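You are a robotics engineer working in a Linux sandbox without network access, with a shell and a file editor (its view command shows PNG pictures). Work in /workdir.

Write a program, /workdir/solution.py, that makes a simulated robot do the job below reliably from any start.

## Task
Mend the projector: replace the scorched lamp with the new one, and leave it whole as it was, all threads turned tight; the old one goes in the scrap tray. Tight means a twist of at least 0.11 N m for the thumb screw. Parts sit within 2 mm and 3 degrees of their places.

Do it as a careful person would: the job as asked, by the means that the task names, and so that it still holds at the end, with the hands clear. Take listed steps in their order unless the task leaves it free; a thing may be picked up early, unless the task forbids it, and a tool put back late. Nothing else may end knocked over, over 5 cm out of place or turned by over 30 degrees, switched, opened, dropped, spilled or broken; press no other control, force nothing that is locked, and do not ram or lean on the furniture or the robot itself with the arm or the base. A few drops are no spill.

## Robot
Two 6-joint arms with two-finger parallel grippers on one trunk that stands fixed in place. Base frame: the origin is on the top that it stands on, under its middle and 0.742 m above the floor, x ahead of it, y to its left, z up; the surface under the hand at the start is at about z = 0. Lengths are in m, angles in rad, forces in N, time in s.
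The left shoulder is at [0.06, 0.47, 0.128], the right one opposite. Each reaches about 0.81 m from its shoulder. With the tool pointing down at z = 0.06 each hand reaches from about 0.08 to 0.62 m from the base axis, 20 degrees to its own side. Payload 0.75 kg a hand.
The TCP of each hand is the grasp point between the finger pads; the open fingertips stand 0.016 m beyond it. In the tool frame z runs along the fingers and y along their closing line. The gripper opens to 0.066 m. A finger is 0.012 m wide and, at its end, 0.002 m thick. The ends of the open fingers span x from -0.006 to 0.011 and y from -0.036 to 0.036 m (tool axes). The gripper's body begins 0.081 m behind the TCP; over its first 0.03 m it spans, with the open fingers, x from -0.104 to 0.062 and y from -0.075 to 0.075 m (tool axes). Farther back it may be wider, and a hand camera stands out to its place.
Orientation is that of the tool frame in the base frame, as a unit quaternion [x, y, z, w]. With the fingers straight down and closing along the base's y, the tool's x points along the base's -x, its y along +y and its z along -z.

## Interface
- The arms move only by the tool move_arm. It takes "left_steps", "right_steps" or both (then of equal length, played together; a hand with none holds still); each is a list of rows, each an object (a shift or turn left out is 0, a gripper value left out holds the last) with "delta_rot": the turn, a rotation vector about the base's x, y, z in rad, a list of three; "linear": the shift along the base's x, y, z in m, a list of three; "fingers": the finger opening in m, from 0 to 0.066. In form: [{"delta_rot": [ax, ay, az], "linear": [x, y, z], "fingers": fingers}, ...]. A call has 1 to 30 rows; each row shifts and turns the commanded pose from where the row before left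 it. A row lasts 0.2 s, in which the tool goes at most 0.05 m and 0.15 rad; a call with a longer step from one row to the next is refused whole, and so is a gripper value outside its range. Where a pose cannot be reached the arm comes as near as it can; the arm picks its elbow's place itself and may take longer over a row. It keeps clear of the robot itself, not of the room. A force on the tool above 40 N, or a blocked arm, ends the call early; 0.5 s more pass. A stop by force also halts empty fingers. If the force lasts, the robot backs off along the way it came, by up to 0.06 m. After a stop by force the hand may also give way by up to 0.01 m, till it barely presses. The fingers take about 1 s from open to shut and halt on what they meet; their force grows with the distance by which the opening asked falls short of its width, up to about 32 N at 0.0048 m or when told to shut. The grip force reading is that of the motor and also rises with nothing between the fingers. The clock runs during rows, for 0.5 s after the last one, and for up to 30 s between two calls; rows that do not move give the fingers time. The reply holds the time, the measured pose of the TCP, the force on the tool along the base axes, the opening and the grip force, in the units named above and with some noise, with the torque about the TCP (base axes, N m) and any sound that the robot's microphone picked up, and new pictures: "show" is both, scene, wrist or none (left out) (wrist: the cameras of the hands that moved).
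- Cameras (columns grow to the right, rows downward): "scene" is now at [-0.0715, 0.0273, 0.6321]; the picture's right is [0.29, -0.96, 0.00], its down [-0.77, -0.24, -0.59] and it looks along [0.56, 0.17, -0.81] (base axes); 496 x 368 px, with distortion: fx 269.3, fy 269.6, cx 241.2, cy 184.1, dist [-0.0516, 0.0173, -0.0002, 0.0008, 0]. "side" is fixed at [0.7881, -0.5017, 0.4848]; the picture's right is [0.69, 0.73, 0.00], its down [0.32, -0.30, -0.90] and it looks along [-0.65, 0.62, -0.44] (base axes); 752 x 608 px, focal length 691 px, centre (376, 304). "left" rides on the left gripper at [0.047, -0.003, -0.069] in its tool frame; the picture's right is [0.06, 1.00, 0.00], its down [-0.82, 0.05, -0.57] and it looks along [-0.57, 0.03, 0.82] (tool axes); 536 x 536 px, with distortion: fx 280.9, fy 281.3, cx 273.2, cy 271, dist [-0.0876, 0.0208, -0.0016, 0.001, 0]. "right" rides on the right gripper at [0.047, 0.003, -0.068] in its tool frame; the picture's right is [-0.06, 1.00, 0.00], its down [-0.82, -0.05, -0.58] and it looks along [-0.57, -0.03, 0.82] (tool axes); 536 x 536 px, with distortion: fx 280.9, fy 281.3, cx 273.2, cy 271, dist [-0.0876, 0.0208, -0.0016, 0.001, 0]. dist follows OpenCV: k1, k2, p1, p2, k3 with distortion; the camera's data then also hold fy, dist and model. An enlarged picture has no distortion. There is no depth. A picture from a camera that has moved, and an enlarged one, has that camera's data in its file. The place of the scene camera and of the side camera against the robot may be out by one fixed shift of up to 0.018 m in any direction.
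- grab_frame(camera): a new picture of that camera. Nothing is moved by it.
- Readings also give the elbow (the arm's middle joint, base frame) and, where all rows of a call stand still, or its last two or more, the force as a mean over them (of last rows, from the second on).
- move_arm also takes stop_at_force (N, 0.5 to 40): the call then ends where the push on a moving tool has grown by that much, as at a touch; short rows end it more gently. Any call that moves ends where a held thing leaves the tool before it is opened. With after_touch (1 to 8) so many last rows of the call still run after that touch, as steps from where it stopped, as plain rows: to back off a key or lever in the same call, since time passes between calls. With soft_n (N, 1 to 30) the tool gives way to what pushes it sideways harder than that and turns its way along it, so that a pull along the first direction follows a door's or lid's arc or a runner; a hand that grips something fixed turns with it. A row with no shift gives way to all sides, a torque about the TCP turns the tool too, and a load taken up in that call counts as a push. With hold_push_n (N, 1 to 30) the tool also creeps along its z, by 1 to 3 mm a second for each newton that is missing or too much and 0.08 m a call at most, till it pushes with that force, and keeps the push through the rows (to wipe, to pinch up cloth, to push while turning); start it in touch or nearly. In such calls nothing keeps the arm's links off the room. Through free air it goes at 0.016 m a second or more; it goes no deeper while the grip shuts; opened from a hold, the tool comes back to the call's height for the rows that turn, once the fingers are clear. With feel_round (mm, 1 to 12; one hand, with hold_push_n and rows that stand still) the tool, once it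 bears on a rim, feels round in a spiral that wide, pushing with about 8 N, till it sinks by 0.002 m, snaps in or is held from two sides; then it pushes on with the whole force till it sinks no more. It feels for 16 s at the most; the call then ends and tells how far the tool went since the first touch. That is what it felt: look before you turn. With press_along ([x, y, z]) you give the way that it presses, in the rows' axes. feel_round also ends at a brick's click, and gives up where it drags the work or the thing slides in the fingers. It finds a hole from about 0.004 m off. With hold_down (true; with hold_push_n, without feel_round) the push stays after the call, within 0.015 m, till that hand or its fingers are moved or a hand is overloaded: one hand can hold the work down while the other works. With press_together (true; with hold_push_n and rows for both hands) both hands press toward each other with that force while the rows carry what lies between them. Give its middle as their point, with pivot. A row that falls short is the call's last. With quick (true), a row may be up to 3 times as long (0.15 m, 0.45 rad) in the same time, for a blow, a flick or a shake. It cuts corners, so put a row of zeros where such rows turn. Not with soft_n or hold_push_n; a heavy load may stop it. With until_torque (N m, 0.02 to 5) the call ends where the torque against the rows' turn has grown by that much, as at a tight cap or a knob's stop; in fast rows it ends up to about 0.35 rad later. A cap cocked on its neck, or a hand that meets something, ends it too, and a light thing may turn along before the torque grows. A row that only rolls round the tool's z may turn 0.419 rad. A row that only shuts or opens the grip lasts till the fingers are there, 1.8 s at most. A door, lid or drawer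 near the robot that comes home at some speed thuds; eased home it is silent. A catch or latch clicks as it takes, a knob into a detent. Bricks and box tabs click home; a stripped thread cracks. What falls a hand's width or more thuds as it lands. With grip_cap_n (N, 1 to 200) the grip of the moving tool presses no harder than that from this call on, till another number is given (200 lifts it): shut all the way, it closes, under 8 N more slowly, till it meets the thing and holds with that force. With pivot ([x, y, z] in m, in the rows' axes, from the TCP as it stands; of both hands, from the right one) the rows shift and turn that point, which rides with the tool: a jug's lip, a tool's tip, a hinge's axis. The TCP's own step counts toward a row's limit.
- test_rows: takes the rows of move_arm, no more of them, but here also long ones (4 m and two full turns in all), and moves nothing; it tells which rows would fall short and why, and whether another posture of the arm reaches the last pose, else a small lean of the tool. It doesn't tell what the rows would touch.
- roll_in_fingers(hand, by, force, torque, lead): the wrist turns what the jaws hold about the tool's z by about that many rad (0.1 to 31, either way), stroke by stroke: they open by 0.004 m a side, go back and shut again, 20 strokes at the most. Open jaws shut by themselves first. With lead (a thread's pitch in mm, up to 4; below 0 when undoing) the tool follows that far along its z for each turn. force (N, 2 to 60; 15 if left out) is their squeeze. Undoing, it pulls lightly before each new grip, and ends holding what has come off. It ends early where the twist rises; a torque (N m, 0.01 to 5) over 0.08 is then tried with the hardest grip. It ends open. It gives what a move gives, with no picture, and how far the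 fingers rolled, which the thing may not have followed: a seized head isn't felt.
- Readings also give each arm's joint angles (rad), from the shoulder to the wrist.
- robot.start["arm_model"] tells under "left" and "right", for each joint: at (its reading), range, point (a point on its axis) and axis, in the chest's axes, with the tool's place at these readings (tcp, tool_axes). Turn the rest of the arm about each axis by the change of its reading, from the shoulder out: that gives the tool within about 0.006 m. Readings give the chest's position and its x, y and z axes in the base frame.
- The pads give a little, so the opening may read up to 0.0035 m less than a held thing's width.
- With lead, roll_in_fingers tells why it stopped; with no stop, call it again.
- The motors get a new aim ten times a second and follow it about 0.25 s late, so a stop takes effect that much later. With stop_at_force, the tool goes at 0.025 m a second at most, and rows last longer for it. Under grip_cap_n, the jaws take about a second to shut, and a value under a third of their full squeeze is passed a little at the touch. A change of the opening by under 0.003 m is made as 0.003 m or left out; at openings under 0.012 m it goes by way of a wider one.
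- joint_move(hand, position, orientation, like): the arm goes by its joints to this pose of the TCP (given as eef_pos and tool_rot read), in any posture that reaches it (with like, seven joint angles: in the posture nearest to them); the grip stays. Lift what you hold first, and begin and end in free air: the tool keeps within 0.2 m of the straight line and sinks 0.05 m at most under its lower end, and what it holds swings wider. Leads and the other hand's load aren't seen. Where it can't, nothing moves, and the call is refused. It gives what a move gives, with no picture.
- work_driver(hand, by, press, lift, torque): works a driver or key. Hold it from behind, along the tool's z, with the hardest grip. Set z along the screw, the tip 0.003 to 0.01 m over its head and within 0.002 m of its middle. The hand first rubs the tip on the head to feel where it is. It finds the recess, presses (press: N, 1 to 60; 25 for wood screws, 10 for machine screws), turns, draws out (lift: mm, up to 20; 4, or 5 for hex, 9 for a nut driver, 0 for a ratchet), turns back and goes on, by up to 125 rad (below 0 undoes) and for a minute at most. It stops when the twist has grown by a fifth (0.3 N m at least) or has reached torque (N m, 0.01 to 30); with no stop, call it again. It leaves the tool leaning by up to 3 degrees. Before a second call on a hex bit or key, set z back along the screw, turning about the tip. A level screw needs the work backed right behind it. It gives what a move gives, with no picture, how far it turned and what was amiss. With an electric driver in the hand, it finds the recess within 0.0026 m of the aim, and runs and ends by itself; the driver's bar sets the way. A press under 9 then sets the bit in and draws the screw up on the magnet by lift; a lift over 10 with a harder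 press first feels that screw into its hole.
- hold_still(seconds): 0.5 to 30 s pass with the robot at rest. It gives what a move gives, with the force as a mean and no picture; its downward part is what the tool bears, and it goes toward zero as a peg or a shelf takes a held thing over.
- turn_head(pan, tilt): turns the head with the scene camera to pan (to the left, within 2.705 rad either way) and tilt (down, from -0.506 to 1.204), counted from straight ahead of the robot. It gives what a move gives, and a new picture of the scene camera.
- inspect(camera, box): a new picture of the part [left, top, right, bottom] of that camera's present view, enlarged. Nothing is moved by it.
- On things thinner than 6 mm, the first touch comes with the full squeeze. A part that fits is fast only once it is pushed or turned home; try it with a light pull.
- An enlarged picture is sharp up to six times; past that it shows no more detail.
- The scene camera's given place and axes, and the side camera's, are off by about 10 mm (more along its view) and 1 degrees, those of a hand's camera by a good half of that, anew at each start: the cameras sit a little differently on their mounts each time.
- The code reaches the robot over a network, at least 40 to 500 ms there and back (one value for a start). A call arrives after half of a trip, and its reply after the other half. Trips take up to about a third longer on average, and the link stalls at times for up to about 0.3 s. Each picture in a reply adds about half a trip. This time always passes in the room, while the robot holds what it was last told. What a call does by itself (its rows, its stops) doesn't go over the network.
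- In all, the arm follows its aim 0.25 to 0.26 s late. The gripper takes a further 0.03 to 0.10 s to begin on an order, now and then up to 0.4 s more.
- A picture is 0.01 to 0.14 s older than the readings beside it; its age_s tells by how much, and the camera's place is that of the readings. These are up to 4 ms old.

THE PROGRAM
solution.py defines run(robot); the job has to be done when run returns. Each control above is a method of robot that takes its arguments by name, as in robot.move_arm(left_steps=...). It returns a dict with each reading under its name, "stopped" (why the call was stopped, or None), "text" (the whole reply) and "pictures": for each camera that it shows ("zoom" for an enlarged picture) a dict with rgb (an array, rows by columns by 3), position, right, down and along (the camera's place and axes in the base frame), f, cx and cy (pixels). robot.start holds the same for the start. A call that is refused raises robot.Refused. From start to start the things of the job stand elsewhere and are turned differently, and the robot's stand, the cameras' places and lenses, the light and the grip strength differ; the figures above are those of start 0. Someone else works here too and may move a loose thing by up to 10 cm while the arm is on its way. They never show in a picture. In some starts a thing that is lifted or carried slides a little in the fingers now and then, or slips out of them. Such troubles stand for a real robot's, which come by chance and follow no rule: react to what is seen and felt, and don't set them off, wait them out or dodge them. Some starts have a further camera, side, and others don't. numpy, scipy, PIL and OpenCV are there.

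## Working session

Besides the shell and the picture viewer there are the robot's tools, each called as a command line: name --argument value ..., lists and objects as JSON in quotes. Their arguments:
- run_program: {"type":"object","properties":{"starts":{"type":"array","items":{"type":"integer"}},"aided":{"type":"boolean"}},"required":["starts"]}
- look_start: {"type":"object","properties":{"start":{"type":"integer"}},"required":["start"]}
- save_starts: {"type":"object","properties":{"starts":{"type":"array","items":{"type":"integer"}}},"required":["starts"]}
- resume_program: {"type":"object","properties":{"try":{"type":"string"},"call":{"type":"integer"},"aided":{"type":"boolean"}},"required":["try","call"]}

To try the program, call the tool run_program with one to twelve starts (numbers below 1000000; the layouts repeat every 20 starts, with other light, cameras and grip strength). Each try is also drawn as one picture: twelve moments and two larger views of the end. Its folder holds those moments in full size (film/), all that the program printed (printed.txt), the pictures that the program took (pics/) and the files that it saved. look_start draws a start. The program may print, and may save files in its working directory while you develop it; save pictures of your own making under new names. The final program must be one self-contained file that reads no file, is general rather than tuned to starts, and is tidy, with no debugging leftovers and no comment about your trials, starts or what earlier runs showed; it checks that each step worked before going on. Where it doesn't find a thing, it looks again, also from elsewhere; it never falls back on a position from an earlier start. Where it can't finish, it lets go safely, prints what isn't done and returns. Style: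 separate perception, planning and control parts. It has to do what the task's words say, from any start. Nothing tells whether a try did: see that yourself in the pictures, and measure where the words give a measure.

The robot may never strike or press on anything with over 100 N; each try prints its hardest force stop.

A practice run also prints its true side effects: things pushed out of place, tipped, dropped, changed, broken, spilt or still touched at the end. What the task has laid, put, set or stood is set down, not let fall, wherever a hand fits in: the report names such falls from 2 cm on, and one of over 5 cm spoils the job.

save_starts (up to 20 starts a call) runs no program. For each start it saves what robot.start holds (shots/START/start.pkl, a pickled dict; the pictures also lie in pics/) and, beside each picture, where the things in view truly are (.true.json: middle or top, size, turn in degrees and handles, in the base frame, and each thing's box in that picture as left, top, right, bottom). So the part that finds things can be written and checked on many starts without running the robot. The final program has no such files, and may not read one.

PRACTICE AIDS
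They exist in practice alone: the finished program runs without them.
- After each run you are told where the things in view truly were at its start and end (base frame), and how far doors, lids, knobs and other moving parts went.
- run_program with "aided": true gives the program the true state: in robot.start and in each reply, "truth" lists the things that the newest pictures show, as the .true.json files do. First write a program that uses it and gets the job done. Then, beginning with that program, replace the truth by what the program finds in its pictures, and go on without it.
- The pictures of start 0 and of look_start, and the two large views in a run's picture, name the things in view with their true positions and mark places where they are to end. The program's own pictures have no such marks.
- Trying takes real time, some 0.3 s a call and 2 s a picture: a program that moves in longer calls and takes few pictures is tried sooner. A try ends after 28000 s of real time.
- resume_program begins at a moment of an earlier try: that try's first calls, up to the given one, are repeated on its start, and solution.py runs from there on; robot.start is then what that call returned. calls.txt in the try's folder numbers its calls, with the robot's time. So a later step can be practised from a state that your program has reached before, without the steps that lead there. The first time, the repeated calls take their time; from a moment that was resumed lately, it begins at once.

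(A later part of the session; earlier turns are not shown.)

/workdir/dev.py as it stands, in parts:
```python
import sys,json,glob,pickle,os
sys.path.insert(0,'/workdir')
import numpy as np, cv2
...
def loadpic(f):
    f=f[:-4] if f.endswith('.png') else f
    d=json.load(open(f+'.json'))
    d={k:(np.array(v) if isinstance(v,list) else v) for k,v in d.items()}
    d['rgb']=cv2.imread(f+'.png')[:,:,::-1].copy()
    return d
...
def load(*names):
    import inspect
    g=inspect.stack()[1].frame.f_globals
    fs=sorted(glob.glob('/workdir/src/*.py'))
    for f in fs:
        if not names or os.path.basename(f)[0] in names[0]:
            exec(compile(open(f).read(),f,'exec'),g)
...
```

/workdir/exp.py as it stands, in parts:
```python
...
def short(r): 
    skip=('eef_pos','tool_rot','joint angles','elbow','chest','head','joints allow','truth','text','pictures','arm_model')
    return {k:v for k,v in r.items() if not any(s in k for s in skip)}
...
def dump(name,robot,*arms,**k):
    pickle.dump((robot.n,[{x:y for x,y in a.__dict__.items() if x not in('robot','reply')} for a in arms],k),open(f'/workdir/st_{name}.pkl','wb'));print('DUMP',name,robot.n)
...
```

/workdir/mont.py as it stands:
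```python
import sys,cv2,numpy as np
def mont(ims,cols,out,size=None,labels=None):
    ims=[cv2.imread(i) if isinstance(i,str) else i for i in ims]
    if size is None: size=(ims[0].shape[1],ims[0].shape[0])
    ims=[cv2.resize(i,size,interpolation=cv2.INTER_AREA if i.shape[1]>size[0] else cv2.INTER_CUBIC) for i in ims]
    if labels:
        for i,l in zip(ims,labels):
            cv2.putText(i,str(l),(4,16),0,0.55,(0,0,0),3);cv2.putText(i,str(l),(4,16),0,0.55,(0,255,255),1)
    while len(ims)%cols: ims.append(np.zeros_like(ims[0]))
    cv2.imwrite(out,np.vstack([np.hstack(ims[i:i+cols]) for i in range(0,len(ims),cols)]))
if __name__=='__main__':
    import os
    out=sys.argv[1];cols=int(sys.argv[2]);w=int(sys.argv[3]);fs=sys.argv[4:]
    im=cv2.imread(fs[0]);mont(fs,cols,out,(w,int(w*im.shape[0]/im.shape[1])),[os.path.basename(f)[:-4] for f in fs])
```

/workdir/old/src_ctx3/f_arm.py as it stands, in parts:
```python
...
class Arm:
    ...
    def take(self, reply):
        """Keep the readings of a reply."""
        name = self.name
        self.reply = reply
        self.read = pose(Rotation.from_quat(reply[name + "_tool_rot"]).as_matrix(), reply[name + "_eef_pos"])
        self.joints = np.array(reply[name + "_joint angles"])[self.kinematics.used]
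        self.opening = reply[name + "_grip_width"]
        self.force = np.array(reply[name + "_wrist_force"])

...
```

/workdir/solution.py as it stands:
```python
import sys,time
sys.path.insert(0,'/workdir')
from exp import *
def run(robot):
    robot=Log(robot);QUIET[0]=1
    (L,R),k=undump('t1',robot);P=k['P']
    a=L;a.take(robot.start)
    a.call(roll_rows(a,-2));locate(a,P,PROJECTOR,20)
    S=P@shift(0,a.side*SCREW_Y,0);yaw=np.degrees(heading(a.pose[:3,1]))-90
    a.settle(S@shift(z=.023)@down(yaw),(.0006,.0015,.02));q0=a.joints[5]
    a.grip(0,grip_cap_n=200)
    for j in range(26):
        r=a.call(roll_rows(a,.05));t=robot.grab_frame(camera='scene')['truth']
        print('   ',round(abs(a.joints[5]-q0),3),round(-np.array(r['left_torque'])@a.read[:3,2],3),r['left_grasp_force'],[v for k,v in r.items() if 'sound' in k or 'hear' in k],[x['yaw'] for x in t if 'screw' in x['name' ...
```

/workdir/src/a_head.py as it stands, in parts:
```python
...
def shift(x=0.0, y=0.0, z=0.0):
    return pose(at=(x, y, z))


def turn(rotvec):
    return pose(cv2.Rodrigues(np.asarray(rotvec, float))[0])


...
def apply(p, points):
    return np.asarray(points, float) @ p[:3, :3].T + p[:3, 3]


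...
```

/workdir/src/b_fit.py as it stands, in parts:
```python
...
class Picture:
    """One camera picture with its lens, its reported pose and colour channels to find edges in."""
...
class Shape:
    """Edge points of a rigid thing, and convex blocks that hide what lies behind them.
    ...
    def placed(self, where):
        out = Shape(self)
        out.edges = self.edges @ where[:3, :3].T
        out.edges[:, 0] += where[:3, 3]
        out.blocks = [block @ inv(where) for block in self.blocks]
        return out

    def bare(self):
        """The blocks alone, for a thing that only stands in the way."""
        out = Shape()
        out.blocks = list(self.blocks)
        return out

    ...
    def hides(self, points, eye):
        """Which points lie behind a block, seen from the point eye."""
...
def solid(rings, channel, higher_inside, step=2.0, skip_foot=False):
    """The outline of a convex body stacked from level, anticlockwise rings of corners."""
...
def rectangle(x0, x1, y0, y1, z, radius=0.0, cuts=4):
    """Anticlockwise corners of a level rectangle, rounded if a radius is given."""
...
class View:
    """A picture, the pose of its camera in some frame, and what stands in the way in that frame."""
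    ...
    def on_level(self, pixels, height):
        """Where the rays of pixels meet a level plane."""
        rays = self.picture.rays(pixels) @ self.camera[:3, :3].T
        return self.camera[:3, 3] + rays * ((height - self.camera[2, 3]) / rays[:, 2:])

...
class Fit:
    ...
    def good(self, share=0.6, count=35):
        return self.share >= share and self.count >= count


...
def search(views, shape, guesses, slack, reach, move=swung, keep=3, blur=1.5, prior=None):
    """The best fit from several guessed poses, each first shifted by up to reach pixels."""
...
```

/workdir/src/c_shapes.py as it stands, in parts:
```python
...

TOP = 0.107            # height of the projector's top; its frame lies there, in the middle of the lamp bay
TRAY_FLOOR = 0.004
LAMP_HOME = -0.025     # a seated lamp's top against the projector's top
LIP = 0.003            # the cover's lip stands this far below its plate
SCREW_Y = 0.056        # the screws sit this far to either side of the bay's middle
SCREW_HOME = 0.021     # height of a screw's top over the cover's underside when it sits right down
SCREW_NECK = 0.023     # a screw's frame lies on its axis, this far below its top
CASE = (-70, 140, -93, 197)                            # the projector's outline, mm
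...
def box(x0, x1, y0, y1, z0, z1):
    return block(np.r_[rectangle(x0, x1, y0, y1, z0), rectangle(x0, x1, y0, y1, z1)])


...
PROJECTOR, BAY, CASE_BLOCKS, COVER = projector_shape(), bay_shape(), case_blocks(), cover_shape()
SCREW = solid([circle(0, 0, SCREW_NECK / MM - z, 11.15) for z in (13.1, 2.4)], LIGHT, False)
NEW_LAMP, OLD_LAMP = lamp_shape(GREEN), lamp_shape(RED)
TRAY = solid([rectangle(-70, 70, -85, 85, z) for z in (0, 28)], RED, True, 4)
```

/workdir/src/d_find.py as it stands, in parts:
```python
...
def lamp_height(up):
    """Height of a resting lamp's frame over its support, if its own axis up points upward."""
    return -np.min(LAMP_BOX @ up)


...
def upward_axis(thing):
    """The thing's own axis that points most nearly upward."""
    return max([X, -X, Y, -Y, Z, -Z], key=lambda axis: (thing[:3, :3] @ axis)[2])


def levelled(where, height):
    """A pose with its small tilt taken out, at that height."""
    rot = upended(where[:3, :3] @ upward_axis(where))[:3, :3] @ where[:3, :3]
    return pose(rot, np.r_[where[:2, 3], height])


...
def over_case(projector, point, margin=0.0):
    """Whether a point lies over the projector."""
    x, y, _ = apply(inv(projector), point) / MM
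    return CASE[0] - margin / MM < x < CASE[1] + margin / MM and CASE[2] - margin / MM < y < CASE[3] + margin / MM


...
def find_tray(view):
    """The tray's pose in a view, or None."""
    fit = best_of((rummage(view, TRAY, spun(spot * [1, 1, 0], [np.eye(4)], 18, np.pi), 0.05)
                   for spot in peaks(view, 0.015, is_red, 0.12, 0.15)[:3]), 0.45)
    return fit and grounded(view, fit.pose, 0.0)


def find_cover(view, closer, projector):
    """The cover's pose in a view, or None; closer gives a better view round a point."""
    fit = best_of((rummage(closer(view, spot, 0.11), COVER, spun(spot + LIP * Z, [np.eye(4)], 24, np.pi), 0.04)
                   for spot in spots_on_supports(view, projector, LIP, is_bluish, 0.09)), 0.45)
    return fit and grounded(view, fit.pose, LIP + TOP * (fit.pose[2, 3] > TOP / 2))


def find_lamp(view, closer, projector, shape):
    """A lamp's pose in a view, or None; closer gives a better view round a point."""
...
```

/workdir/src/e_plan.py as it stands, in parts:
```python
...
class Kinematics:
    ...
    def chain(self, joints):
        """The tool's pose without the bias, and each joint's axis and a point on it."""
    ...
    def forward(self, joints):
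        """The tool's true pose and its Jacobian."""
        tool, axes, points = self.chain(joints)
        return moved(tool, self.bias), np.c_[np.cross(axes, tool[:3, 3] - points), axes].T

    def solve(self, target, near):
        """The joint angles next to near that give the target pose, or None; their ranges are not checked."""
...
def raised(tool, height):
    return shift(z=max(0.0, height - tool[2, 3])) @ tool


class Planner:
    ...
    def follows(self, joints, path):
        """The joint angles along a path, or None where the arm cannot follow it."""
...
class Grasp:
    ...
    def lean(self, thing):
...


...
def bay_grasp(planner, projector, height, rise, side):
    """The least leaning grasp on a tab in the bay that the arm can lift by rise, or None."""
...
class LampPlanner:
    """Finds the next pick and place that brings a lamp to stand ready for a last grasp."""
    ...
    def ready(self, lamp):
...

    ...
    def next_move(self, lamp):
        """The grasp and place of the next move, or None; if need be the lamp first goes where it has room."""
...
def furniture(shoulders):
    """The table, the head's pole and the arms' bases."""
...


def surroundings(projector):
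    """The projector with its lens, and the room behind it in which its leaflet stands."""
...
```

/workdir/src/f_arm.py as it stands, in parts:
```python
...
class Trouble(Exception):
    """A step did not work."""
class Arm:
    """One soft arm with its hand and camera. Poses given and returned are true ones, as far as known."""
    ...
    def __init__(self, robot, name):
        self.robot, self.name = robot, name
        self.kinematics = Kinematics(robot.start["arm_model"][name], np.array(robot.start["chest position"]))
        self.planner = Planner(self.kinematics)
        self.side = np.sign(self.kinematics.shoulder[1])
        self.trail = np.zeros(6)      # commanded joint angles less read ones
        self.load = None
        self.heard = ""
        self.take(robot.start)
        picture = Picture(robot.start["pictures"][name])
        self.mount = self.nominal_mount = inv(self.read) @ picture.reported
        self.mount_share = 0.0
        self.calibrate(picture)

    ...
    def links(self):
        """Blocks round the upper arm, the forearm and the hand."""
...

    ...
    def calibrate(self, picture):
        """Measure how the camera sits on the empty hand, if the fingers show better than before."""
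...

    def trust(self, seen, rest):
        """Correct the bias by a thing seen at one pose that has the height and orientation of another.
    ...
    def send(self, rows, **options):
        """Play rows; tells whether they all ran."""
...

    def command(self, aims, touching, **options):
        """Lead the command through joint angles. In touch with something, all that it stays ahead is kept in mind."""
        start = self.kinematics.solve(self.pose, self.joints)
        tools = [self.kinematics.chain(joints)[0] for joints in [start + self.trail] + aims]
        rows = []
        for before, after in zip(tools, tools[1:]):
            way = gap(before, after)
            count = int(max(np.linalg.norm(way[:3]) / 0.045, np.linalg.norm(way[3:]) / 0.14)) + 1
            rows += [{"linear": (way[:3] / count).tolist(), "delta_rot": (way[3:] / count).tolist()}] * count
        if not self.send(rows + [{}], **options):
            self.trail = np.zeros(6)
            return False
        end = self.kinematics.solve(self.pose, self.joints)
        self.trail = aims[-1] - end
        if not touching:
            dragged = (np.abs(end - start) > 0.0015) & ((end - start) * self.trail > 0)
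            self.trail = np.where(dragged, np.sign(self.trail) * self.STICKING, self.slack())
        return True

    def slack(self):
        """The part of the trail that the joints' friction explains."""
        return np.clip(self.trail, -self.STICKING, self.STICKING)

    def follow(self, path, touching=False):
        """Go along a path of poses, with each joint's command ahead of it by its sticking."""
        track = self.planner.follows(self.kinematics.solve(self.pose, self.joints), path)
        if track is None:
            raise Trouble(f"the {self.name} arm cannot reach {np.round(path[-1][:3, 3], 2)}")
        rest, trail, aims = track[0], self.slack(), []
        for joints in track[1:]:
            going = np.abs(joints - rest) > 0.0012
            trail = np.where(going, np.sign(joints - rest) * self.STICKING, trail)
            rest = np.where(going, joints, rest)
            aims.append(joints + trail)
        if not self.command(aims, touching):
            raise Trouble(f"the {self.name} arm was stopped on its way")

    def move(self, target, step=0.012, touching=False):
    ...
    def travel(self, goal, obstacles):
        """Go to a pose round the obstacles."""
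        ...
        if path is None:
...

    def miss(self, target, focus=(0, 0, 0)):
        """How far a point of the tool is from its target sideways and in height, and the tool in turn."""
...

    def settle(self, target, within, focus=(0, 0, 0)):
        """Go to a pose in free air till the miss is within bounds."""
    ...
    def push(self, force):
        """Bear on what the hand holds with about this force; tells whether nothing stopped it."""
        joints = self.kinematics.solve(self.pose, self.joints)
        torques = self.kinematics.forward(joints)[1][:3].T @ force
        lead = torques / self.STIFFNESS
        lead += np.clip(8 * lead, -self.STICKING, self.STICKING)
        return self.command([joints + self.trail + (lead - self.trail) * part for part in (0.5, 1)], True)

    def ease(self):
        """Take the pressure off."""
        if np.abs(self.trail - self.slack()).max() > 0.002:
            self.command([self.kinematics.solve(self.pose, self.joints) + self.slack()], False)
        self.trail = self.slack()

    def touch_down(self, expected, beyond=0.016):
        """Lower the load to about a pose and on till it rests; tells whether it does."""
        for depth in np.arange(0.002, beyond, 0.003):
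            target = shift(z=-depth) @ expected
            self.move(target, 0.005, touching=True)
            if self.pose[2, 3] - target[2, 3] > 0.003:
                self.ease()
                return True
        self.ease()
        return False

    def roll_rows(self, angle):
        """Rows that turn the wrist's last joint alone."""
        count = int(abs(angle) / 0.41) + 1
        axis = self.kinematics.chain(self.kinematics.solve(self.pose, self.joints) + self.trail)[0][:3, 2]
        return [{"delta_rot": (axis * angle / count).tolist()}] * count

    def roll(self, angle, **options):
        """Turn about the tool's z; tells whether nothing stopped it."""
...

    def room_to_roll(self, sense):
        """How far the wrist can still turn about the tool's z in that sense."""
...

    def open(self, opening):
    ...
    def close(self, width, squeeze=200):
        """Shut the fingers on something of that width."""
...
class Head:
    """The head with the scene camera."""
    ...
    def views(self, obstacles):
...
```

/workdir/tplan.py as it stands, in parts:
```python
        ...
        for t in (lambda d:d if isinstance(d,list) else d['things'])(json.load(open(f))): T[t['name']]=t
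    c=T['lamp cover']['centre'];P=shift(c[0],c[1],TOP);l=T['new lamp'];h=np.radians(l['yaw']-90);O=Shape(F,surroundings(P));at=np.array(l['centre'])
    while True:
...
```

```bash
cd /workdir && python3 - <<'E'
s=open('src/f_arm.py').read()
i=s.index('    def command(self');j=s.index('    def slack(self')
s=s[:i]+'''    def stance(self):
        """The joint angles, as exactly as the read pose tells them."""
        return self.kinematics.solve(self.pose, self.joints)

    def command(self, aims):
        """Lead the command through joint angles; tells whether nothing stopped it."""
        tools = [self.kinematics.chain(joints)[0] for joints in [self.stance() + self.trail] + aims]
        rows = []
        for before, after in zip(tools, tools[1:]):
            way = gap(before, after)
            count = int(max(np.linalg.norm(way[:3]) / 0.045, np.linalg.norm(way[3:]) / 0.14)) + 1
            rows += [{"linear": (way[:3] / count).tolist(), "delta_rot": (way[3:] / count).tolist()}] * count
        ran = self.send(rows + [{}])
        self.trail = ran * (aims[-1] - self.stance())
        return ran

'''+s[j:]
s=s.replace('''        """Go along a path of poses, with each joint's command ahead of it by its sticking."""
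        track = self.planner.follows(self.kinematics.solve(self.pose, self.joints), path)''','''        """Go along a path of poses, with each joint's command ahead of it by its sticking.

        When touching, a shortfall is kept in mind as pressure; else it is taken for friction.
        """
        track = self.planner.follows(self.stance(), path)''')
s=s.replace('''        if not self.command(aims, touching):
            raise Trouble(f"the {self.name} arm was stopped on its way")
''','''        if not self.command(aims):
            raise Trouble(f"the {self.name} arm was stopped on its way")
        if not touching:
            self.trail = np.where((self.stance() - track[0]) * np.sign(trail) > 0.0015, trail, self.slack())
''')
s=s.replace('''        joints = self.kinematics.solve(self.pose, self.joints)
        torques = self.kinematics.forward(joints)[1][:3].T @ force
        lead = torques / self.STIFFNESS
''','''        joints = self.stance()
        lead = self.kinematics.forward(joints)[1][:3].T @ force / self.STIFFNESS
''')
s=s.replace("for part in (0.5, 1)], True)","for part in (0.5, 1)])")
s=s.replace("self.command([self.kinematics.solve(self.pose, self.joints) + self.slack()], False)","self.command([self.stance() + self.slack()])")
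s=s.replace("self.kinematics.chain(self.kinematics.solve(self.pose, self.joints) + self.trail)","self.kinematics.chain(self.stance() + self.trail)")
open('src/f_arm.py','w').write(s)
E
cat > src/g_job.py <<'E'


# ----------------------------------------------------------------------------------------------
# The workplace: where things are, kept up to date by looking
# ----------------------------------------------------------------------------------------------

class Thing:
    """A rigid thing. Its pose is kept against its base: an arm, another thing, or None for the table."""

    def __init__(self, name, shape, points=None, blocks=None):
        self.name, self.shape, self.points = name, shape, points
        self.blocks = (blocks or shape).bare()
        self.base = self.local = None

    @property
    def known(self):
        return self.local is not None and (not isinstance(self.base, Thing) or self.base.known)

    @property
    def pose(self):
        return self.local if self.base is None else self.base.pose @ self.local

    def put(self, where, base=None):
        self.base, self.local = base, where if base is None else inv(base.pose) @ where

    def forget(self):
        self.base = self.local = None


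class Workplace:
    """The robot's parts and the job's things."""

    def __init__(self, robot):
        self.left, self.right = self.arms = Arm(robot, "left"), Arm(robot, "right")
        self.head = Head(robot)
        self.furniture = furniture([arm.kinematics.shoulder for arm in self.arms])
        self.projector = Thing("projector", Shape(PROJECTOR, BAY), blocks=CASE_BLOCKS)
        self.tray = Thing("tray", TRAY, blocks=TRAY_WALLS)
        self.cover = Thing("cover", COVER, COVER_POINTS)
        self.new_lamp = Thing("new lamp", NEW_LAMP, LAMP_POINTS)
        self.old_lamp = Thing("old lamp", OLD_LAMP, LAMP_POINTS)
        self.screws = {side: Thing(f"{name} screw", SCREW) for side, name in ((1, "left"), (-1, "right"))}
        for side, screw in self.screws.items():
            screw.base, screw.local = self.cover, shift(0, side * SCREW_Y, SCREW_HOME - SCREW_NECK)
        self.cover.base, self.cover.local = self.projector, np.eye(4)
        self.old_lamp.base, self.old_lamp.local = self.projector, shift(z=LAMP_HOME)
        self.things = [self.projector, self.tray, self.cover, self.new_lamp, self.old_lamp, *self.screws.values()]

    def blocks(self, *left_out):
        """What may hide a thing from a camera."""
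        return Shape(*[thing.blocks.placed(thing.pose) for thing in self.things if thing.known and thing not in left_out])

    def obstacles(self, arm, *left_out):
        """What an arm has to keep clear of."""
        carried = [thing for thing in self.things if arm.load is not None and arm.load in (thing, thing.base)]
        around = surroundings(self.projector.pose) if self.projector.known else Shape()
        others = [other.links() for other in self.arms if other is not arm]
        return Shape(self.furniture, around, self.blocks(self.projector, *carried, *left_out), *others)

    def rest(self, arm):
        """Take an empty hand out of the way."""
        goal = shift(0.33, arm.kinematics.shoulder[1], 0.25) @ turn(Y * np.pi)
        if arm.load is None and np.any(arm.miss(goal) > 0.1):
            arm.travel(goal, self.obstacles(arm))

    def detect(self, thing, view, closer):
        """Search a whole view for a thing; tells whether it is there."""
        if thing is self.projector:
            where = find_projector(view)
        elif thing is self.tray:
            where = find_tray(view)
        elif thing is self.cover:
            where = find_cover(view, closer, self.projector.pose)
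        else:
            where = find_lamp(view, closer, self.projector.pose, thing.shape)
        if where is not None:
            self.lay(thing, where)
        return where is not None

    def lay(self, thing, where):
        """Note that a loose thing lies at a pose."""
        on_projector = thing is not self.projector and over_case(self.projector.pose, where[:3, 3])
        thing.put(where, self.projector if on_projector else None)

    def survey(self, thing):
        """Find a thing with the head's camera."""
        for arm in self.arms:
            self.rest(arm)
        masked = [thing] + [other for other in self.things if thing in (other.base, getattr(other.base, "base", None))]
        robot = Shape(self.furniture, *[arm.links() for arm in self.arms])
        robot.blocks.pop(0)
        if not any(self.detect(thing, view, self.head.zoom) for view in self.head.views(Shape(robot, self.blocks(*masked)))):
            raise Trouble(f"the {thing.name} is nowhere to be seen")

    def spot(self, arm, picture, thing, reach=0.015):
        """Fit a thing in a hand's picture near its known place; tells whether it is there."""
        view = arm.view(picture, self.blocks(thing))
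        fit = track(view, thing.shape, thing.pose, reach)
        if not fit.good(0.5):
            return False
        if thing is self.projector:
            thing.put(arm.trust(fit.pose, thing.pose))
            thing.put(levelled(thing.pose, TOP))
        elif thing.base is None:
            height = lamp_height(upward_axis(fit.pose)) if thing.points is LAMP_POINTS else thing.pose[2, 3]
            thing.put(arm.trust(fit.pose, levelled(fit.pose, height)))
        else:
            thing.put(fit.pose, thing.base)
        return True

    def sight(self, arm, *things, reach=0.015):
        """Look at things with a hand's camera, and at the projector if one of them is on it."""
        picture = arm.picture()
        if self.projector not in things and any(thing.base is self.projector for thing in things):
            self.spot(arm, picture, self.projector, reach)
        for thing in things:
            if not self.spot(arm, picture, thing, reach):
                raise Trouble(f"the {thing.name} is not where it should be")
        return picture

    def visit(self, arm, thing):
        """Bring an empty hand over a thing and look at it; search for it if it is not at its last place."""
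        for attempt in range(3):
            if not thing.known or attempt == 2:
                self.survey(thing)
            top = thing.pose[:3, 3] * [1, 1, 0] + Z * max(thing.pose[2, 3] + 0.02, 0.07 + 0.05 * (thing.base is not None))
            lookout = arm.planner.lookout(top, arm.opening, self.obstacles(arm))
            if lookout is None:
                raise Trouble(f"the {arm.name} hand cannot get over the {thing.name}")
            arm.travel(lookout, self.obstacles(arm))
            picture = arm.picture()
            arm.calibrate(picture)
            if thing.base is self.projector and not self.spot(arm, picture, self.projector, 0.04):
                self.survey(self.projector)
            elif self.spot(arm, picture, thing, 0.04):
                return
            elif not self.detect(thing, arm.view(picture, self.blocks(thing)), lambda view, *_: view):
                self.survey(thing)
        raise Trouble(f"the {thing.name} cannot be made out")


# ----------------------------------------------------------------------------------------------
# The job
# ----------------------------------------------------------------------------------------------

class Job(Workplace):
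    """The steps of the repair. Each one looks first, so that it can be begun again after a mishap."""

    PARKING = shift(CASE[0] * MM, CASE[3] * MM, LIP) @ turn(-Z * np.pi / 4) @ shift(0.037)
    HEAD_WIDTH = 0.0215
    TIGHT = 0.2        # the twist to reach, well over the 0.11 N m asked for, since its reading is rough

    def steps(self):
        return [("find the projector", self.find_projector),
                ("stand the new lamp up", self.stand_new_lamp),
                ("undo the left screw", lambda: self.undo_screw(1)),
                ("undo the right screw", lambda: self.undo_screw(-1)),
                ("take the cover off", self.open_bay),
                ("put the old lamp in the tray", self.scrap_old_lamp),
                ("put the new lamp in", self.fit_new_lamp),
                ("put the cover back", self.close_bay),
                ("tighten the left screw", lambda: self.tighten_screw(1)),
                ("tighten the right screw", lambda: self.tighten_screw(-1)),
                ("take the hands clear", self.clear_hands)]

    def find_projector(self):
        self.survey(self.projector)
        self.visit(self.left, self.projector)

    def clear_hands(self):
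        for arm in self.arms:
            self.rest(arm)

    def choose(self, arm):
        """Make room for an arm to work."""
        self.rest(self.right if arm is self.left else self.left)
        return arm

    def pick(self, arm, thing, grasp):
        """Come in on a thing step by step, looking, and grip it."""
        planned = thing.pose
        arm.open(grasp.opening)
        arm.travel(planned @ grasp.pose @ shift(z=-0.045), self.obstacles(arm))
        for back, within in ((0.035, arm.ROUGH), (0.02, arm.ROUGH), (0.0, arm.FINE)):
            self.sight(arm, thing, reach=0.02)
            if np.linalg.norm(gap(planned, thing.pose) * [1, 1, 1, 0.07, 0.07, 0.07]) > 0.022:
                raise Trouble(f"the {thing.name} has been moved")
            arm.settle(thing.pose @ grasp.pose @ shift(z=-back), within)
        arm.close(grasp.width)
        thing.put(thing.pose, arm)
        arm.load = thing

    def release(self, arm, opening):
        """Let the load go where it rests, and draw the hand back."""
        thing = arm.load
        arm.ease()
        arm.open(opening)
        self.lay(thing, thing.pose)
        arm.move(arm.pose @ shift(z=-0.04))

    def carry(self, arm, place):
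        """Bring the load to a pose."""
        arm.travel(place @ inv(arm.load.local), self.obstacles(arm))

    def set_down(self, arm, place, opening):
        """Lower the load from just over a place till it rests there, and let go."""
        arm.settle(shift(z=0.012) @ place @ inv(arm.load.local), arm.ROUGH)
        if not arm.touch_down(place @ inv(arm.load.local)):
            raise Trouble(f"the {arm.load.name} finds nothing to rest on")
        self.release(arm, opening)

    def tab_grasp(self, arm):
        grasp = bay_grasp(arm.planner, self.projector.pose, 0.013, 0.075, arm.side)
        if grasp is None:
            raise Trouble(f"the {arm.name} hand does not reach the bay")
        return grasp

    def stand_new_lamp(self):
        """Get the new lamp upright on the table, turned so that its tab can be taken for the bay."""
        arm, lamp = self.choose(self.left), self.new_lamp
        for _ in range(5):
            self.visit(arm, lamp)
            planner = LampPlanner(arm.planner, self.obstacles(arm, lamp), self.tab_grasp(arm))
            if planner.ready(lamp.pose):
                return
            move = planner.next_move(lamp.pose)
            if move is None:
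                raise Trouble("the new lamp cannot be gripped where it lies")
            grasp, place = move
            self.pick(arm, lamp, grasp)
            self.carry(arm, shift(z=0.02) @ place)
            self.sight(arm, lamp)
            self.set_down(arm, place, grasp.opening)
        raise Trouble("the new lamp does not stand")

    def screw_arm(self, side):
        """The arm nearer to a screw, with its hand open over it."""
        screw = self.screws[side]
        arm = self.choose(min(self.arms, key=lambda arm: np.linalg.norm(arm.kinematics.shoulder - screw.pose[:3, 3])))
        arm.open(0.036)
        self.visit(arm, self.cover)
        arm.travel(self.over_screw(arm, side, 0.05), self.obstacles(arm))
        return arm

    def over_screw(self, arm, side, height):
        """The hand's pose upright over a screw's insert, turned as it is now."""
        return self.projector.pose @ shift(0, side * SCREW_Y, height) @ pose(levelled(inv(self.projector.pose) @ arm.pose, 0)[:3, :3])

    def screw_height(self, arm, side):
        """Look at a screw that stands in its insert; gives the height of its top over the projector's."""
        screw, picture = self.screws[side], self.sight(arm, self.projector)
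        view = arm.view(picture, self.blocks(screw))
        insert = self.projector.pose @ shift(0, side * SCREW_Y)
        fit = search([view], SCREW, [insert @ shift(z=z) for z in (-0.002, 0.0005, 0.003)],
                     [0.0003, 0.0003, 0.004, 0.01, 0.01, 0.001], 0)
        if not fit.good(0.5, 12):
            raise Trouble(f"the {screw.name} does not stand in its insert")
        screw.put(fit.pose, self.cover)
        return (inv(insert) @ fit.pose)[2, 3] + SCREW_NECK

    def wind_back(self, arm, side, sense):
        """Turn the open hand back for a stroke in that sense; gives the screw's height."""
        arm.roll(-sense * arm.room_to_roll(-sense))
        return self.screw_height(arm, side)

    def grip_screw(self, arm, side, height, squeeze):
        if arm.pose[2, 3] > TOP + height + 0.012:
            arm.settle(self.over_screw(arm, side, height + 0.02), arm.ROUGH)
            self.sight(arm, self.projector)
        arm.settle(self.over_screw(arm, side, height + 0.002), (1 * MM, 1.5 * MM, 0.02))
        arm.close(self.HEAD_WIDTH, squeeze)

    def leave_screw(self, arm):
        arm.ease()
        arm.open(0.036)
        arm.move(arm.pose @ shift(z=-0.03))

    def undo_screw(self, side):
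        """Turn a screw out till it rises no more; it stays in the cover."""
        arm = self.screw_arm(side)
        heights, squeeze = [], 20
        for _ in range(16):
            heights.append(self.wind_back(arm, side, -1))
            stalled = len(heights) > 2 and heights[-1] - heights[-3] < 0.6 * MM
            if stalled and heights[-1] > 0.024:
                return self.leave_screw(arm)
            squeeze = 200 if stalled else squeeze
            self.grip_screw(arm, side, heights[-1], squeeze)
            arm.roll(-arm.room_to_roll(-1))
            arm.open(0.036)
        raise Trouble("the screw does not come loose")

    def tighten_screw(self, side):
        """Run a screw in till its head bears, then pull it tight in small turns."""
        arm = self.screw_arm(side)
        bears = False
        for _ in range(16):
            height = self.wind_back(arm, side, 1)
            self.grip_screw(arm, side, height, 25 if bears else 15)
            if bears and height < SCREW_HOME + 0.0015:
                for _ in range(30):
                    arm.roll(0.05)
                    if arm.twist > self.TIGHT:
                        arm.roll(-0.03)
                        return self.leave_screw(arm)
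            else:
                arm.push(-2 * Z)
            bears = not arm.roll(arm.room_to_roll(1), until_torque=0.12)
            arm.ease()
            arm.open(0.036)
        raise Trouble("the screw does not get tight")

    def pick_cover(self, arm):
        if arm.load is not self.cover:
            self.visit(arm, self.cover)
            grasp = bay_grasp(arm.planner, self.projector.pose, 0.014, 0.03, arm.side)
            self.pick(arm, self.cover, grasp)
        arm.move(raised(arm.pose, arm.pose[2, 3] + TOP + 0.022 - self.cover.pose[2, 3]), 0.005)
        for side, screw in self.screws.items():
            screw.local = shift(0, side * SCREW_Y, SCREW_HOME - SCREW_NECK)

    def open_bay(self):
        """Lay the cover on the projector's corner, where its screws hang free."""
        arm = self.choose(self.left)
        self.pick_cover(arm)
        self.carry(arm, shift(z=0.02) @ self.projector.pose @ self.PARKING)
        self.spot(arm, self.sight(arm, self.cover), self.projector)
        self.set_down(arm, self.projector.pose @ self.PARKING, 0.028)
        self.sight(arm, self.cover)

    def scrap_old_lamp(self):
        arm, lamp = self.choose(self.right), self.old_lamp
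        self.survey(self.tray)
        self.visit(arm, lamp)
        self.pick(arm, lamp, self.tab_grasp(arm))
        seated = arm.pose
        for force in range(4, 40, 4):
            arm.push(force * Z)
            if arm.pose[2, 3] > seated[2, 3] + 0.003:
                break
        arm.move(shift(z=0.092) @ seated, 0.005)
        self.carry(arm, self.tray_place(0.05))
        self.sight(arm, lamp, self.tray, reach=0.03)
        self.set_down(arm, self.tray_place(0.0), 0.028)
        self.sight(arm, lamp)

    def tray_place(self, rise):
        return pose(levelled(self.old_lamp.pose, 0)[:3, :3], self.tray.pose[:3, 3] + Z * (TRAY_FLOOR + lamp_height(Z) + rise))

    def fit_new_lamp(self):
        arm, lamp = self.choose(self.left), self.new_lamp
        self.stand_new_lamp()
        self.pick(arm, lamp, self.tab_grasp(arm))

        def goal(foot):
            return self.projector.pose @ shift(z=foot + lamp_height(Z)) @ inv(lamp.local)

        arm.travel(goal(0.016), self.obstacles(arm))
        for foot in (0.012, 0.005, 0.004):
            self.sight(arm, lamp, self.projector)
            arm.settle(goal(foot), arm.FINE, apply(lamp.local, -lamp_height(Z) * Z))
        for foot in (-0.01, -0.04, LAMP_HOME - lamp_height(Z) + 0.005):
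            arm.move(goal(foot), 0.004)
            if arm.miss(goal(foot))[1] > 0.005:
                raise Trouble("the new lamp catches in the bay")
            self.sight(arm, lamp, self.projector)
        arm.heard = ""
        for force in range(4, 40, 4):
            if not arm.push(-force * Z) or "snap" in arm.heard:
                break
        self.release(arm, 0.028)
        self.sight(arm, lamp)

    def close_bay(self):
        arm, cover = self.choose(self.left), self.cover
        self.pick_cover(arm)
        self.carry(arm, shift(z=0.022) @ self.projector.pose)
        for height in (0.018, 0.014, 0.013):
            self.sight(arm, cover, self.projector)
            arm.settle(self.projector.pose @ shift(z=height) @ inv(cover.local), arm.FINE)
        arm.move(self.projector.pose @ shift(z=-0.002) @ inv(cover.local), 0.002, touching=True)
        self.release(arm, 0.028)
        self.sight(arm, cover)

    def recover(self):
        """After a mishap: open the empty hands and lift them."""
        for arm in self.arms:
            arm.ease()
            if arm.load is None and arm.pose[2, 3] < 0.2:
                arm.open(min(0.066, max(arm.opening + 0.008, 0.028)))
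                arm.move(arm.pose @ shift(z=-0.035))


def run(robot):
    job = Job(robot)
    steps = job.steps()
    for k, (name, step) in enumerate(steps):
        for _ in range(4):
            try:
                step()
                break
            except (Trouble, robot.Refused) as trouble:
                print(f"{name}: {trouble}")
                job.recover()
        else:
            print("Not done:", "; ".join(name for name, _ in steps[k:]))
            return
    print("The projector is mended.")
E
python3 - <<'E'
s=open('/workdir/src/c_shapes.py').read()
s=s.replace('''TRAY = solid([rectangle(-70, 70, -85, 85, z) for z in (0, 28)], RED, True, 4)''','''TRAY = solid([rectangle(-70, 70, -85, 85, z) for z in (0, 28)], RED, True, 4)
TRAY_WALLS = Shape(*[box(*part, 0, 28) for part in
                     [(-70, -67, -85, 85), (67, 70, -85, 85), (-70, 70, -85, -82), (-70, 70, 82, 85)]])''')
open('/workdir/src/c_shapes.py','w').write(s)
E
cat > devtail.py <<'E'

# ===================== DEV ONLY =====================
import sys as _sys, pickle as _pickle, time as _time, os as _os, json as _json, traceback as _tb
_sys.path.insert(0,'/workdir')
from dev import draw as _draw
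np.set_printoptions(precision=4,suppress=True,linewidth=190)
CFG=__CFG__
class _Log:
    def __init__(s,robot,n=0): s._r=robot;s.n=n;s.start=robot.start;s.Refused=robot.Refused;s.t=robot.start.get('t',0);s.last=robot.start
    def __getattr__(s,k):
        f=getattr(s._r,k)
        def g(**a):
            r=f(**a);s.n+=1;s.last=r;s.t=r.get('t',s.t)
            odd={x:y for x,y in r.items() if y is not None and not x.startswith(('left_','right_','chest','head')) and x not in('text','t','pictures','truth','arm_model') and 'stopped in' not in x and 'joints allow' not in x}
            if odd and k!='inspect': _p('   !',k,str(odd)[:230])
            return r
        return g
_R=[None]
def _p(*a): print(f'{_R[0].n:4d} {_R[0].t:5.0f}',*a,flush=True)
def _f6(g): return f'{(g[:3]*1e3).round(1)}{np.degrees(g[3:]).round(1)}'.replace('  ',' ')
def _wrap(cls,name,after=None,before=None):
    f=getattr(cls,name)
    def g(self,*a,**k):
        b=before(self,*a,**k) if before else None
        r=f(self,*a,**k)
        if after: after(self,r,b,*a,**k)
        return r
    setattr(cls,name,g)
_FITS=[];_track=track
def track(view,shape,where,reach,*a,**k):
    f=_track(view,shape,where,reach,*a,**k);_FITS.append((view,shape,f,where));return f
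def _spot(self,r,b,arm,picture,thing,*a,**k):
    view,shape,f,where=_FITS[-1];del _FITS[:]
    quiet=thing is self.projector and f.share>.8 and np.abs(gap(where,f.pose)[:3]).max()<.002 and not CFG.get('loud')
    if not quiet: _p('  spot',arm.name[0],thing.name,r,f'{f.share:.2f}/{int(f.count)}','d',_f6(gap(where,f.pose)),'bias',_f6(arm.kinematics.bias)[0:0]+str(np.degrees(arm.kinematics.bias[3:]).round(1)),round(arm.kinematics.bias[2]*1e3,1),('local '+_f6(gap(np.eye(4),thing.local))) if thing.base is self.projector else '')
    if f.share<.7 or CFG.get('loud'):
        cv2.imwrite(f'fit_{_R[0].n:04d}_{thing.name.replace(" ","")}.jpg',_draw(view,shape,f.pose,2,gamma=.7))
    _pickle.dump((_R[0].n,arm.name,thing.name,view.camera,where,f.pose,f.share,f.count,arm.pose,arm.opening,view.obstacles.blocks),open('fits.pkl','ab'))
_wrap(Workplace,'spot',_spot)
_wrap(Workplace,'detect',lambda s,r,b,thing,*a:_p('  detect',thing.name,r,_f6(gap(np.eye(4),thing.pose)) if r else '',f'{_time.process_time()-b:.1f}s'),lambda *a:_time.process_time())
_wrap(Arm,'settle',lambda s,r,b,target,within,focus=(0,0,0):(_R[0].n-b>3 or np.any(s.miss(target,focus)>within)) and _p('  settle',_R[0].n-b,(s.miss(target,focus)*1e3).round(1)),lambda *a,**k:_R[0].n)
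_wrap(Arm,'travel',lambda s,r,b,goal,o:_p('  travel',s.name[0],goal[:3,3].round(3),'miss',(s.miss(goal)*1e3).round(1),f'{_R[0].t-b:.0f}s'),lambda *a:_R[0].t)
_wrap(Arm,'push',lambda s,r,b,force:abs(force[2])>3 and _p('  push',force[2],r,'moved',_f6(gap(b,s.pose)),'F',_R[0].last[s.name+'_wrist_force'],s.opening),lambda s,f:s.pose)
_wrap(Arm,'touch_down',lambda s,r,b,e,*a,**k:_p('  touch',r,_f6(gap(e,s.pose))))
_wrap(Arm,'close',lambda s,r,b,w,*a:abs(w-.0215)>1e-4 and _p('  closed',w,s.opening))
_wrap(Arm,'calibrate',lambda s,r,b,p:s.mount is not b and _p('  mount',s.name[0],round(s.mount_share,2),_f6(gap(b,s.mount))),lambda s,p:s.mount)
_wrap(Job,'screw_height',lambda s,r,b,arm,side:_p('  screw',side,round(r*1e3,2)))
_wrap(Arm,'roll',lambda s,r,b,angle,**k:(abs(angle)<.06 or not r) and _p('  roll',round(angle,2),r,round(s.twist,3)))
_wrap(Job,'pick',None,lambda s,arm,t,g:_p(' pick',t.name,g.width,'lean',round(np.degrees(g.lean(t.pose))),_f6(gap(np.eye(4),t.pose))))
class _Pk(_pickle.Pickler):
    def persistent_id(s,o): return 'robot' if o is _R[0] else ('cls:'+o.__name__ if isinstance(o,type) and globals().get(o.__name__) is o and o.__module__==__name__ else ('glob:'+_G[id(o)] if id(o) in _G else None))
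class _Un(_pickle.Unpickler):
    def persistent_load(s,k): return _R[0] if k=='robot' else globals()[k.split(':')[1]]
_G={id(v):k for k,v in globals().items() if k.isupper() and isinstance(v,(Shape,np.ndarray))}
def _dump(job,k):
    for a in job.arms: a.heard=a.heard[-500:]
    _Pk(open(f'state_{k}.pkl','wb')).dump((_R[0].n,job))
_steps=Job.steps
def _logged(self):
    def one(k,name,step):
        def g():
            _p('STEP',k,name);_dump(self,f'{k}_{_R[0].n}')
            if k==CFG.get('stop'): raise SystemExit
            if CFG.get('hook'): exec(CFG['hook'],globals(),dict(job=self,k=k))
            step()
        return name,g
    return [one(k,*s) for k,s in enumerate(_steps(self)) if k>=CFG.get('first',0) and k not in CFG.get('skip',())]
Job.steps=_logged
_run=run
def run(robot):
    _R[0]=robot=_Log(robot)
    if CFG.get('state'):
        robot.n,job=_Un(open(CFG['state'],'rb')).load()
        cls=Job
        class _Same(cls):
            def __new__(c,robot): return job
        globals()['Job']=_Same
    try: _run(robot)
    except SystemExit: pass
    _p('END cpu',round(_time.process_time()))
E
cat > build.py <<'E'
import sys,glob
s=''.join(open(f).read() for f in sorted(glob.glob('/workdir/src/*.py')))
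if len(sys.argv)>1:
    cfg=eval('dict('+sys.argv[1]+')')
    if 'state' in cfg:
        cfg['state']=glob.glob('/workdir/runs/'+cfg['state']+'*')[0]; cfg.setdefault('first',int(cfg['state'].split('state_')[1].split('_')[0]));print(cfg['state'])
    if 'hook' in cfg: cfg['hook']=open(cfg['hook']).read()
    s+=open('/workdir/devtail.py').read().replace('__CFG__',repr(cfg))
open('/workdir/solution.py','w').write(s);compile(s,'solution.py','exec');print(len(s.splitlines()),'lines')
E
python3 build.py "stop=2,loud=1"
```

```text
1682 lines
```

run_program --starts '[3]'

```text
start 3: the program ran to its end; ended at 76 s after 36 calls; force stops 0; side effects: none; picture: runs/015_start3/film.png
truly, at the start (base frame, m): lamp cover middle [0.221, -0.002, 0.115], turned -90.0 degrees; new lamp middle [0.271, 0.329, 0.03], turned 171.0 degrees; thumb screw middle [0.221, 0.054, 0.113], turned -90.0 degrees; thumb screw middle [0.221, -0.058, 0.113], turned -90.0 degrees; scrap tray top [0.24, -0.26, 0.004], turned -90.0 degrees; white projector middle [0.251, 0.05, 0.054], turned -90.0 degrees; scrap tray middle [0.24, -0.26, 0.014], turned -90.0 degrees; leaflet middle [0.513, 0.073, 0.133], turned -93.0 degrees
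truly, at the end (base frame, m): lamp cover middle [0.221, -0.002, 0.115], turned -90.0 degrees; new lamp middle [0.307, 0.336, 0.039], turned 121.0 degrees; thumb screw middle [0.221, 0.054, 0.113], turned -90.0 degrees; thumb screw middle [0.221, -0.058, 0.113], turned -90.0 degrees; scrap tray top [0.24, -0.26, 0.004], turned -90.0 degrees; white projector middle [0.251, 0.05, 0.054], turned -90.0 degrees; scrap tray middle [0.24, -0.26, 0.014], turned -90.0 degrees; leaflet middle [0.513, 0.073, 0.133], turned -93.0 degrees; coiled network cable middle [0.61, -0.47, 0.01], turned -50.0 degrees
   0     0   mount l 0.9 [ 2.6 4.2 -4.2][-0.4 0.5 -0.4]
   0     0   mount r 0.95 [ 8.8  0.5 -14.6][0.4 0.4 0.4]
   0     0 STEP 0 find the projector
   1     4   travel l [0.33 0.47 0.25] miss [ 0.9  1.  13.6] 4s
   2     9   travel r [ 0.33 -0.47  0.25] miss [ 0.6  4.  16. ] 4s
   3    10   detect projector False  0.2s
   4    12   detect projector True [247.  -1.6 107. ][ 0. -0.  0.2] 0.4s
   5    17   travel l [0.237 0.023 0.224] miss [ 1.3  7.  15.2] 6s
   6    17    ! grab_frame {'taken': ''}
   6    17   spot l projector True 0.79/293 d [-25.7 -4.  4.2][-0.2 -0.3 0.1] bias [ 0.2  0.3 -0.1] -4.2 
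   6    17 STEP 1 stand the new lamp up
   7    23   travel l [0.33 0.47 0.25] miss [ 2.5  3.9 16.1] 6s
  10    25   detect new lamp False  3.5s
  13    30   detect new lamp True [303.7 348.9 29.6][-75.3 -65.2 -75.3] 4.1s
  14    38   travel l [0.304 0.349 0.17 ] miss [ 1.4  5.2 10.4] 8s
  15    38    ! grab_frame {'taken': ''}
  15    38   spot l new lamp True 0.86/329 d [-27.7 -1.7 -0.9][ 0.4 -1. -0.3] bias [-0.2  1.2 -0.1] -3.8 
  15    38  pick new lamp 0.0415 lean 40 [273.6 346.1 29.6][-75.5 -65. -75.5]
  17    46   travel l [0.281 0.395 0.069] miss [ 0.7  1.3 25.9] 6s
  18    46    ! grab_frame {'taken': ''}
  18    46   spot l new lamp True 0.75/284 d [-2.3 3.2 -3.9][0. 0.9 0.1] bias [-0.3  0.4 -0.1] 0.2 
  20    47    ! grab_frame {'taken': ''}
  20    47   spot l new lamp True 0.72/271 d [-0.1 -0.3 -0.4][-0. -0.1 0.1] bias [-0.3  0.5 -0.1] 0.5 
  22    49    ! grab_frame {'taken': ''}
  22    49   spot l new lamp True 0.68/249 d [ 0. -0.2 -0.1][-0.1 -0. -0.2] bias [-0.2  0.6 -0.1] 0.7 
  25    53   closed 0.0415 0.0414
  27    61   travel l [0.299 0.328 0.096] miss [ 1.1  0.6 30.3] 8s
  28    61    ! grab_frame {'taken': ''}
  28    61   spot l new lamp True 0.64/191 d [-0.1 0.1 -0.6][-0.3 0.1 0.2] bias [-0.2  0.6 -0.1] 0.7 
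  32    66   touch True [1.9 0.7 0.1][ 0. -1.1 0. ]
  35    75   travel l [0.305 0.331 0.176] miss [ 1.   0.4 19.4] 5s
  36    75    ! grab_frame {'taken': ''}
  36    75   spot l new lamp True 0.87/339 d [3.6 5.5 2.5][0.2 0.7 0.8] bias [-0.5  1.  -0.1] -1.9 
  36    75 STEP 2 undo the left screw
  36    75 END cpu 12
```

```bash
cd /workdir && ls runs/015_start3 runs/015_start3/pics | head -70 && python3 mont.py v/m.png 3 496 $(ls runs/015_start3/pics/*scene.png runs/015_start3/pics/*zoom.png | head -9)
```

```text
runs/015_start3:
calls.txt
film
film.png
fit_0006_projector.jpg
fit_0015_newlamp.jpg
fit_0018_newlamp.jpg
fit_0020_newlamp.jpg
fit_0022_newlamp.jpg
fit_0028_newlamp.jpg
fit_0036_newlamp.jpg
fits.pkl
pics
printed.txt
solution.py
state_0_0.pkl
state_1_6.pkl
state_2_36.pkl

runs/015_start3/pics:
000_left.json
000_left.png
000_right.json
000_right.png
000_scene.json
000_scene.png
000_side.json
000_side.png
004_scene.json
004_scene.png
005_scene.json
005_scene.png
008_left.json
008_left.png
011_scene.json
011_scene.png
012_zoom.json
012_zoom.png
013_zoom.json
013_zoom.png
014_scene.json
014_scene.png
015_zoom.json
015_zoom.png
016_zoom.json
016_zoom.png
019_left.json
019_left.png
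023_left.json
023_left.png
025_left.json
025_left.png
027_left.json
027_left.png
035_left.json
035_left.png
045_left.json
045_left.png
```

View /workdir/v/m.png

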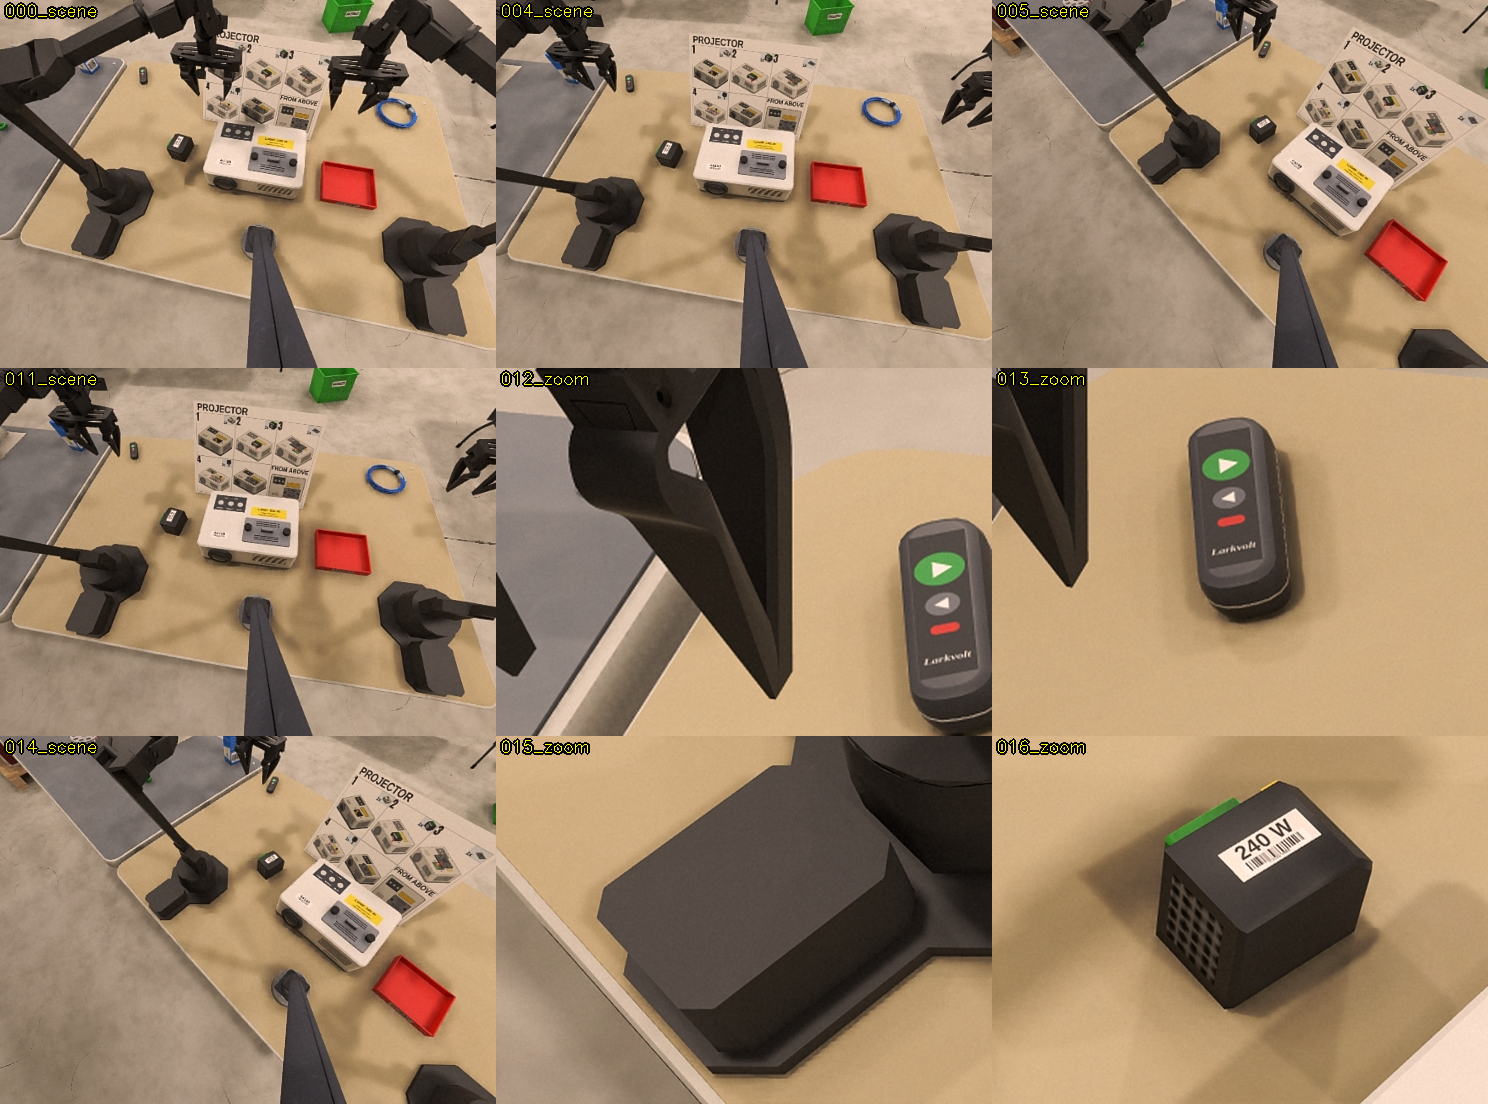

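```bash
cd /workdir && cat > tmask.py <<'E'
from dev import *
load('abcde')
ims=[]
F=furniture([np.array([.06,.47,.128]),np.array([.06,-.47,.128])]);F.blocks.pop(0)
for n in ('000','004','005'):
    p=Picture(loadpic(f'runs/015_start3/pics/{n}_scene'));v=View(p,p.reported,F);print(p.reported[:3,3])
    px=np.stack(np.meshgrid(np.arange(496),np.arange(368)),-1).reshape(-1,2)
    h=F.hides(v.on_level(px,0.0),v.camera[:3,3]).reshape(368,496)
    im=p.rgb[:,:,::-1].copy();im[h]=im[h]*.6+[100,0,100];ims.append(im.clip(0,255).astype('u1'))
cv2.imwrite('v/m.png',np.hstack(ims))
E
python3 tmask.py
```

```text
[-0.0849  0.0151  0.6175]
[-0.0827  0.0116  0.6187]
[-0.1091  0.0525  0.6149]
```

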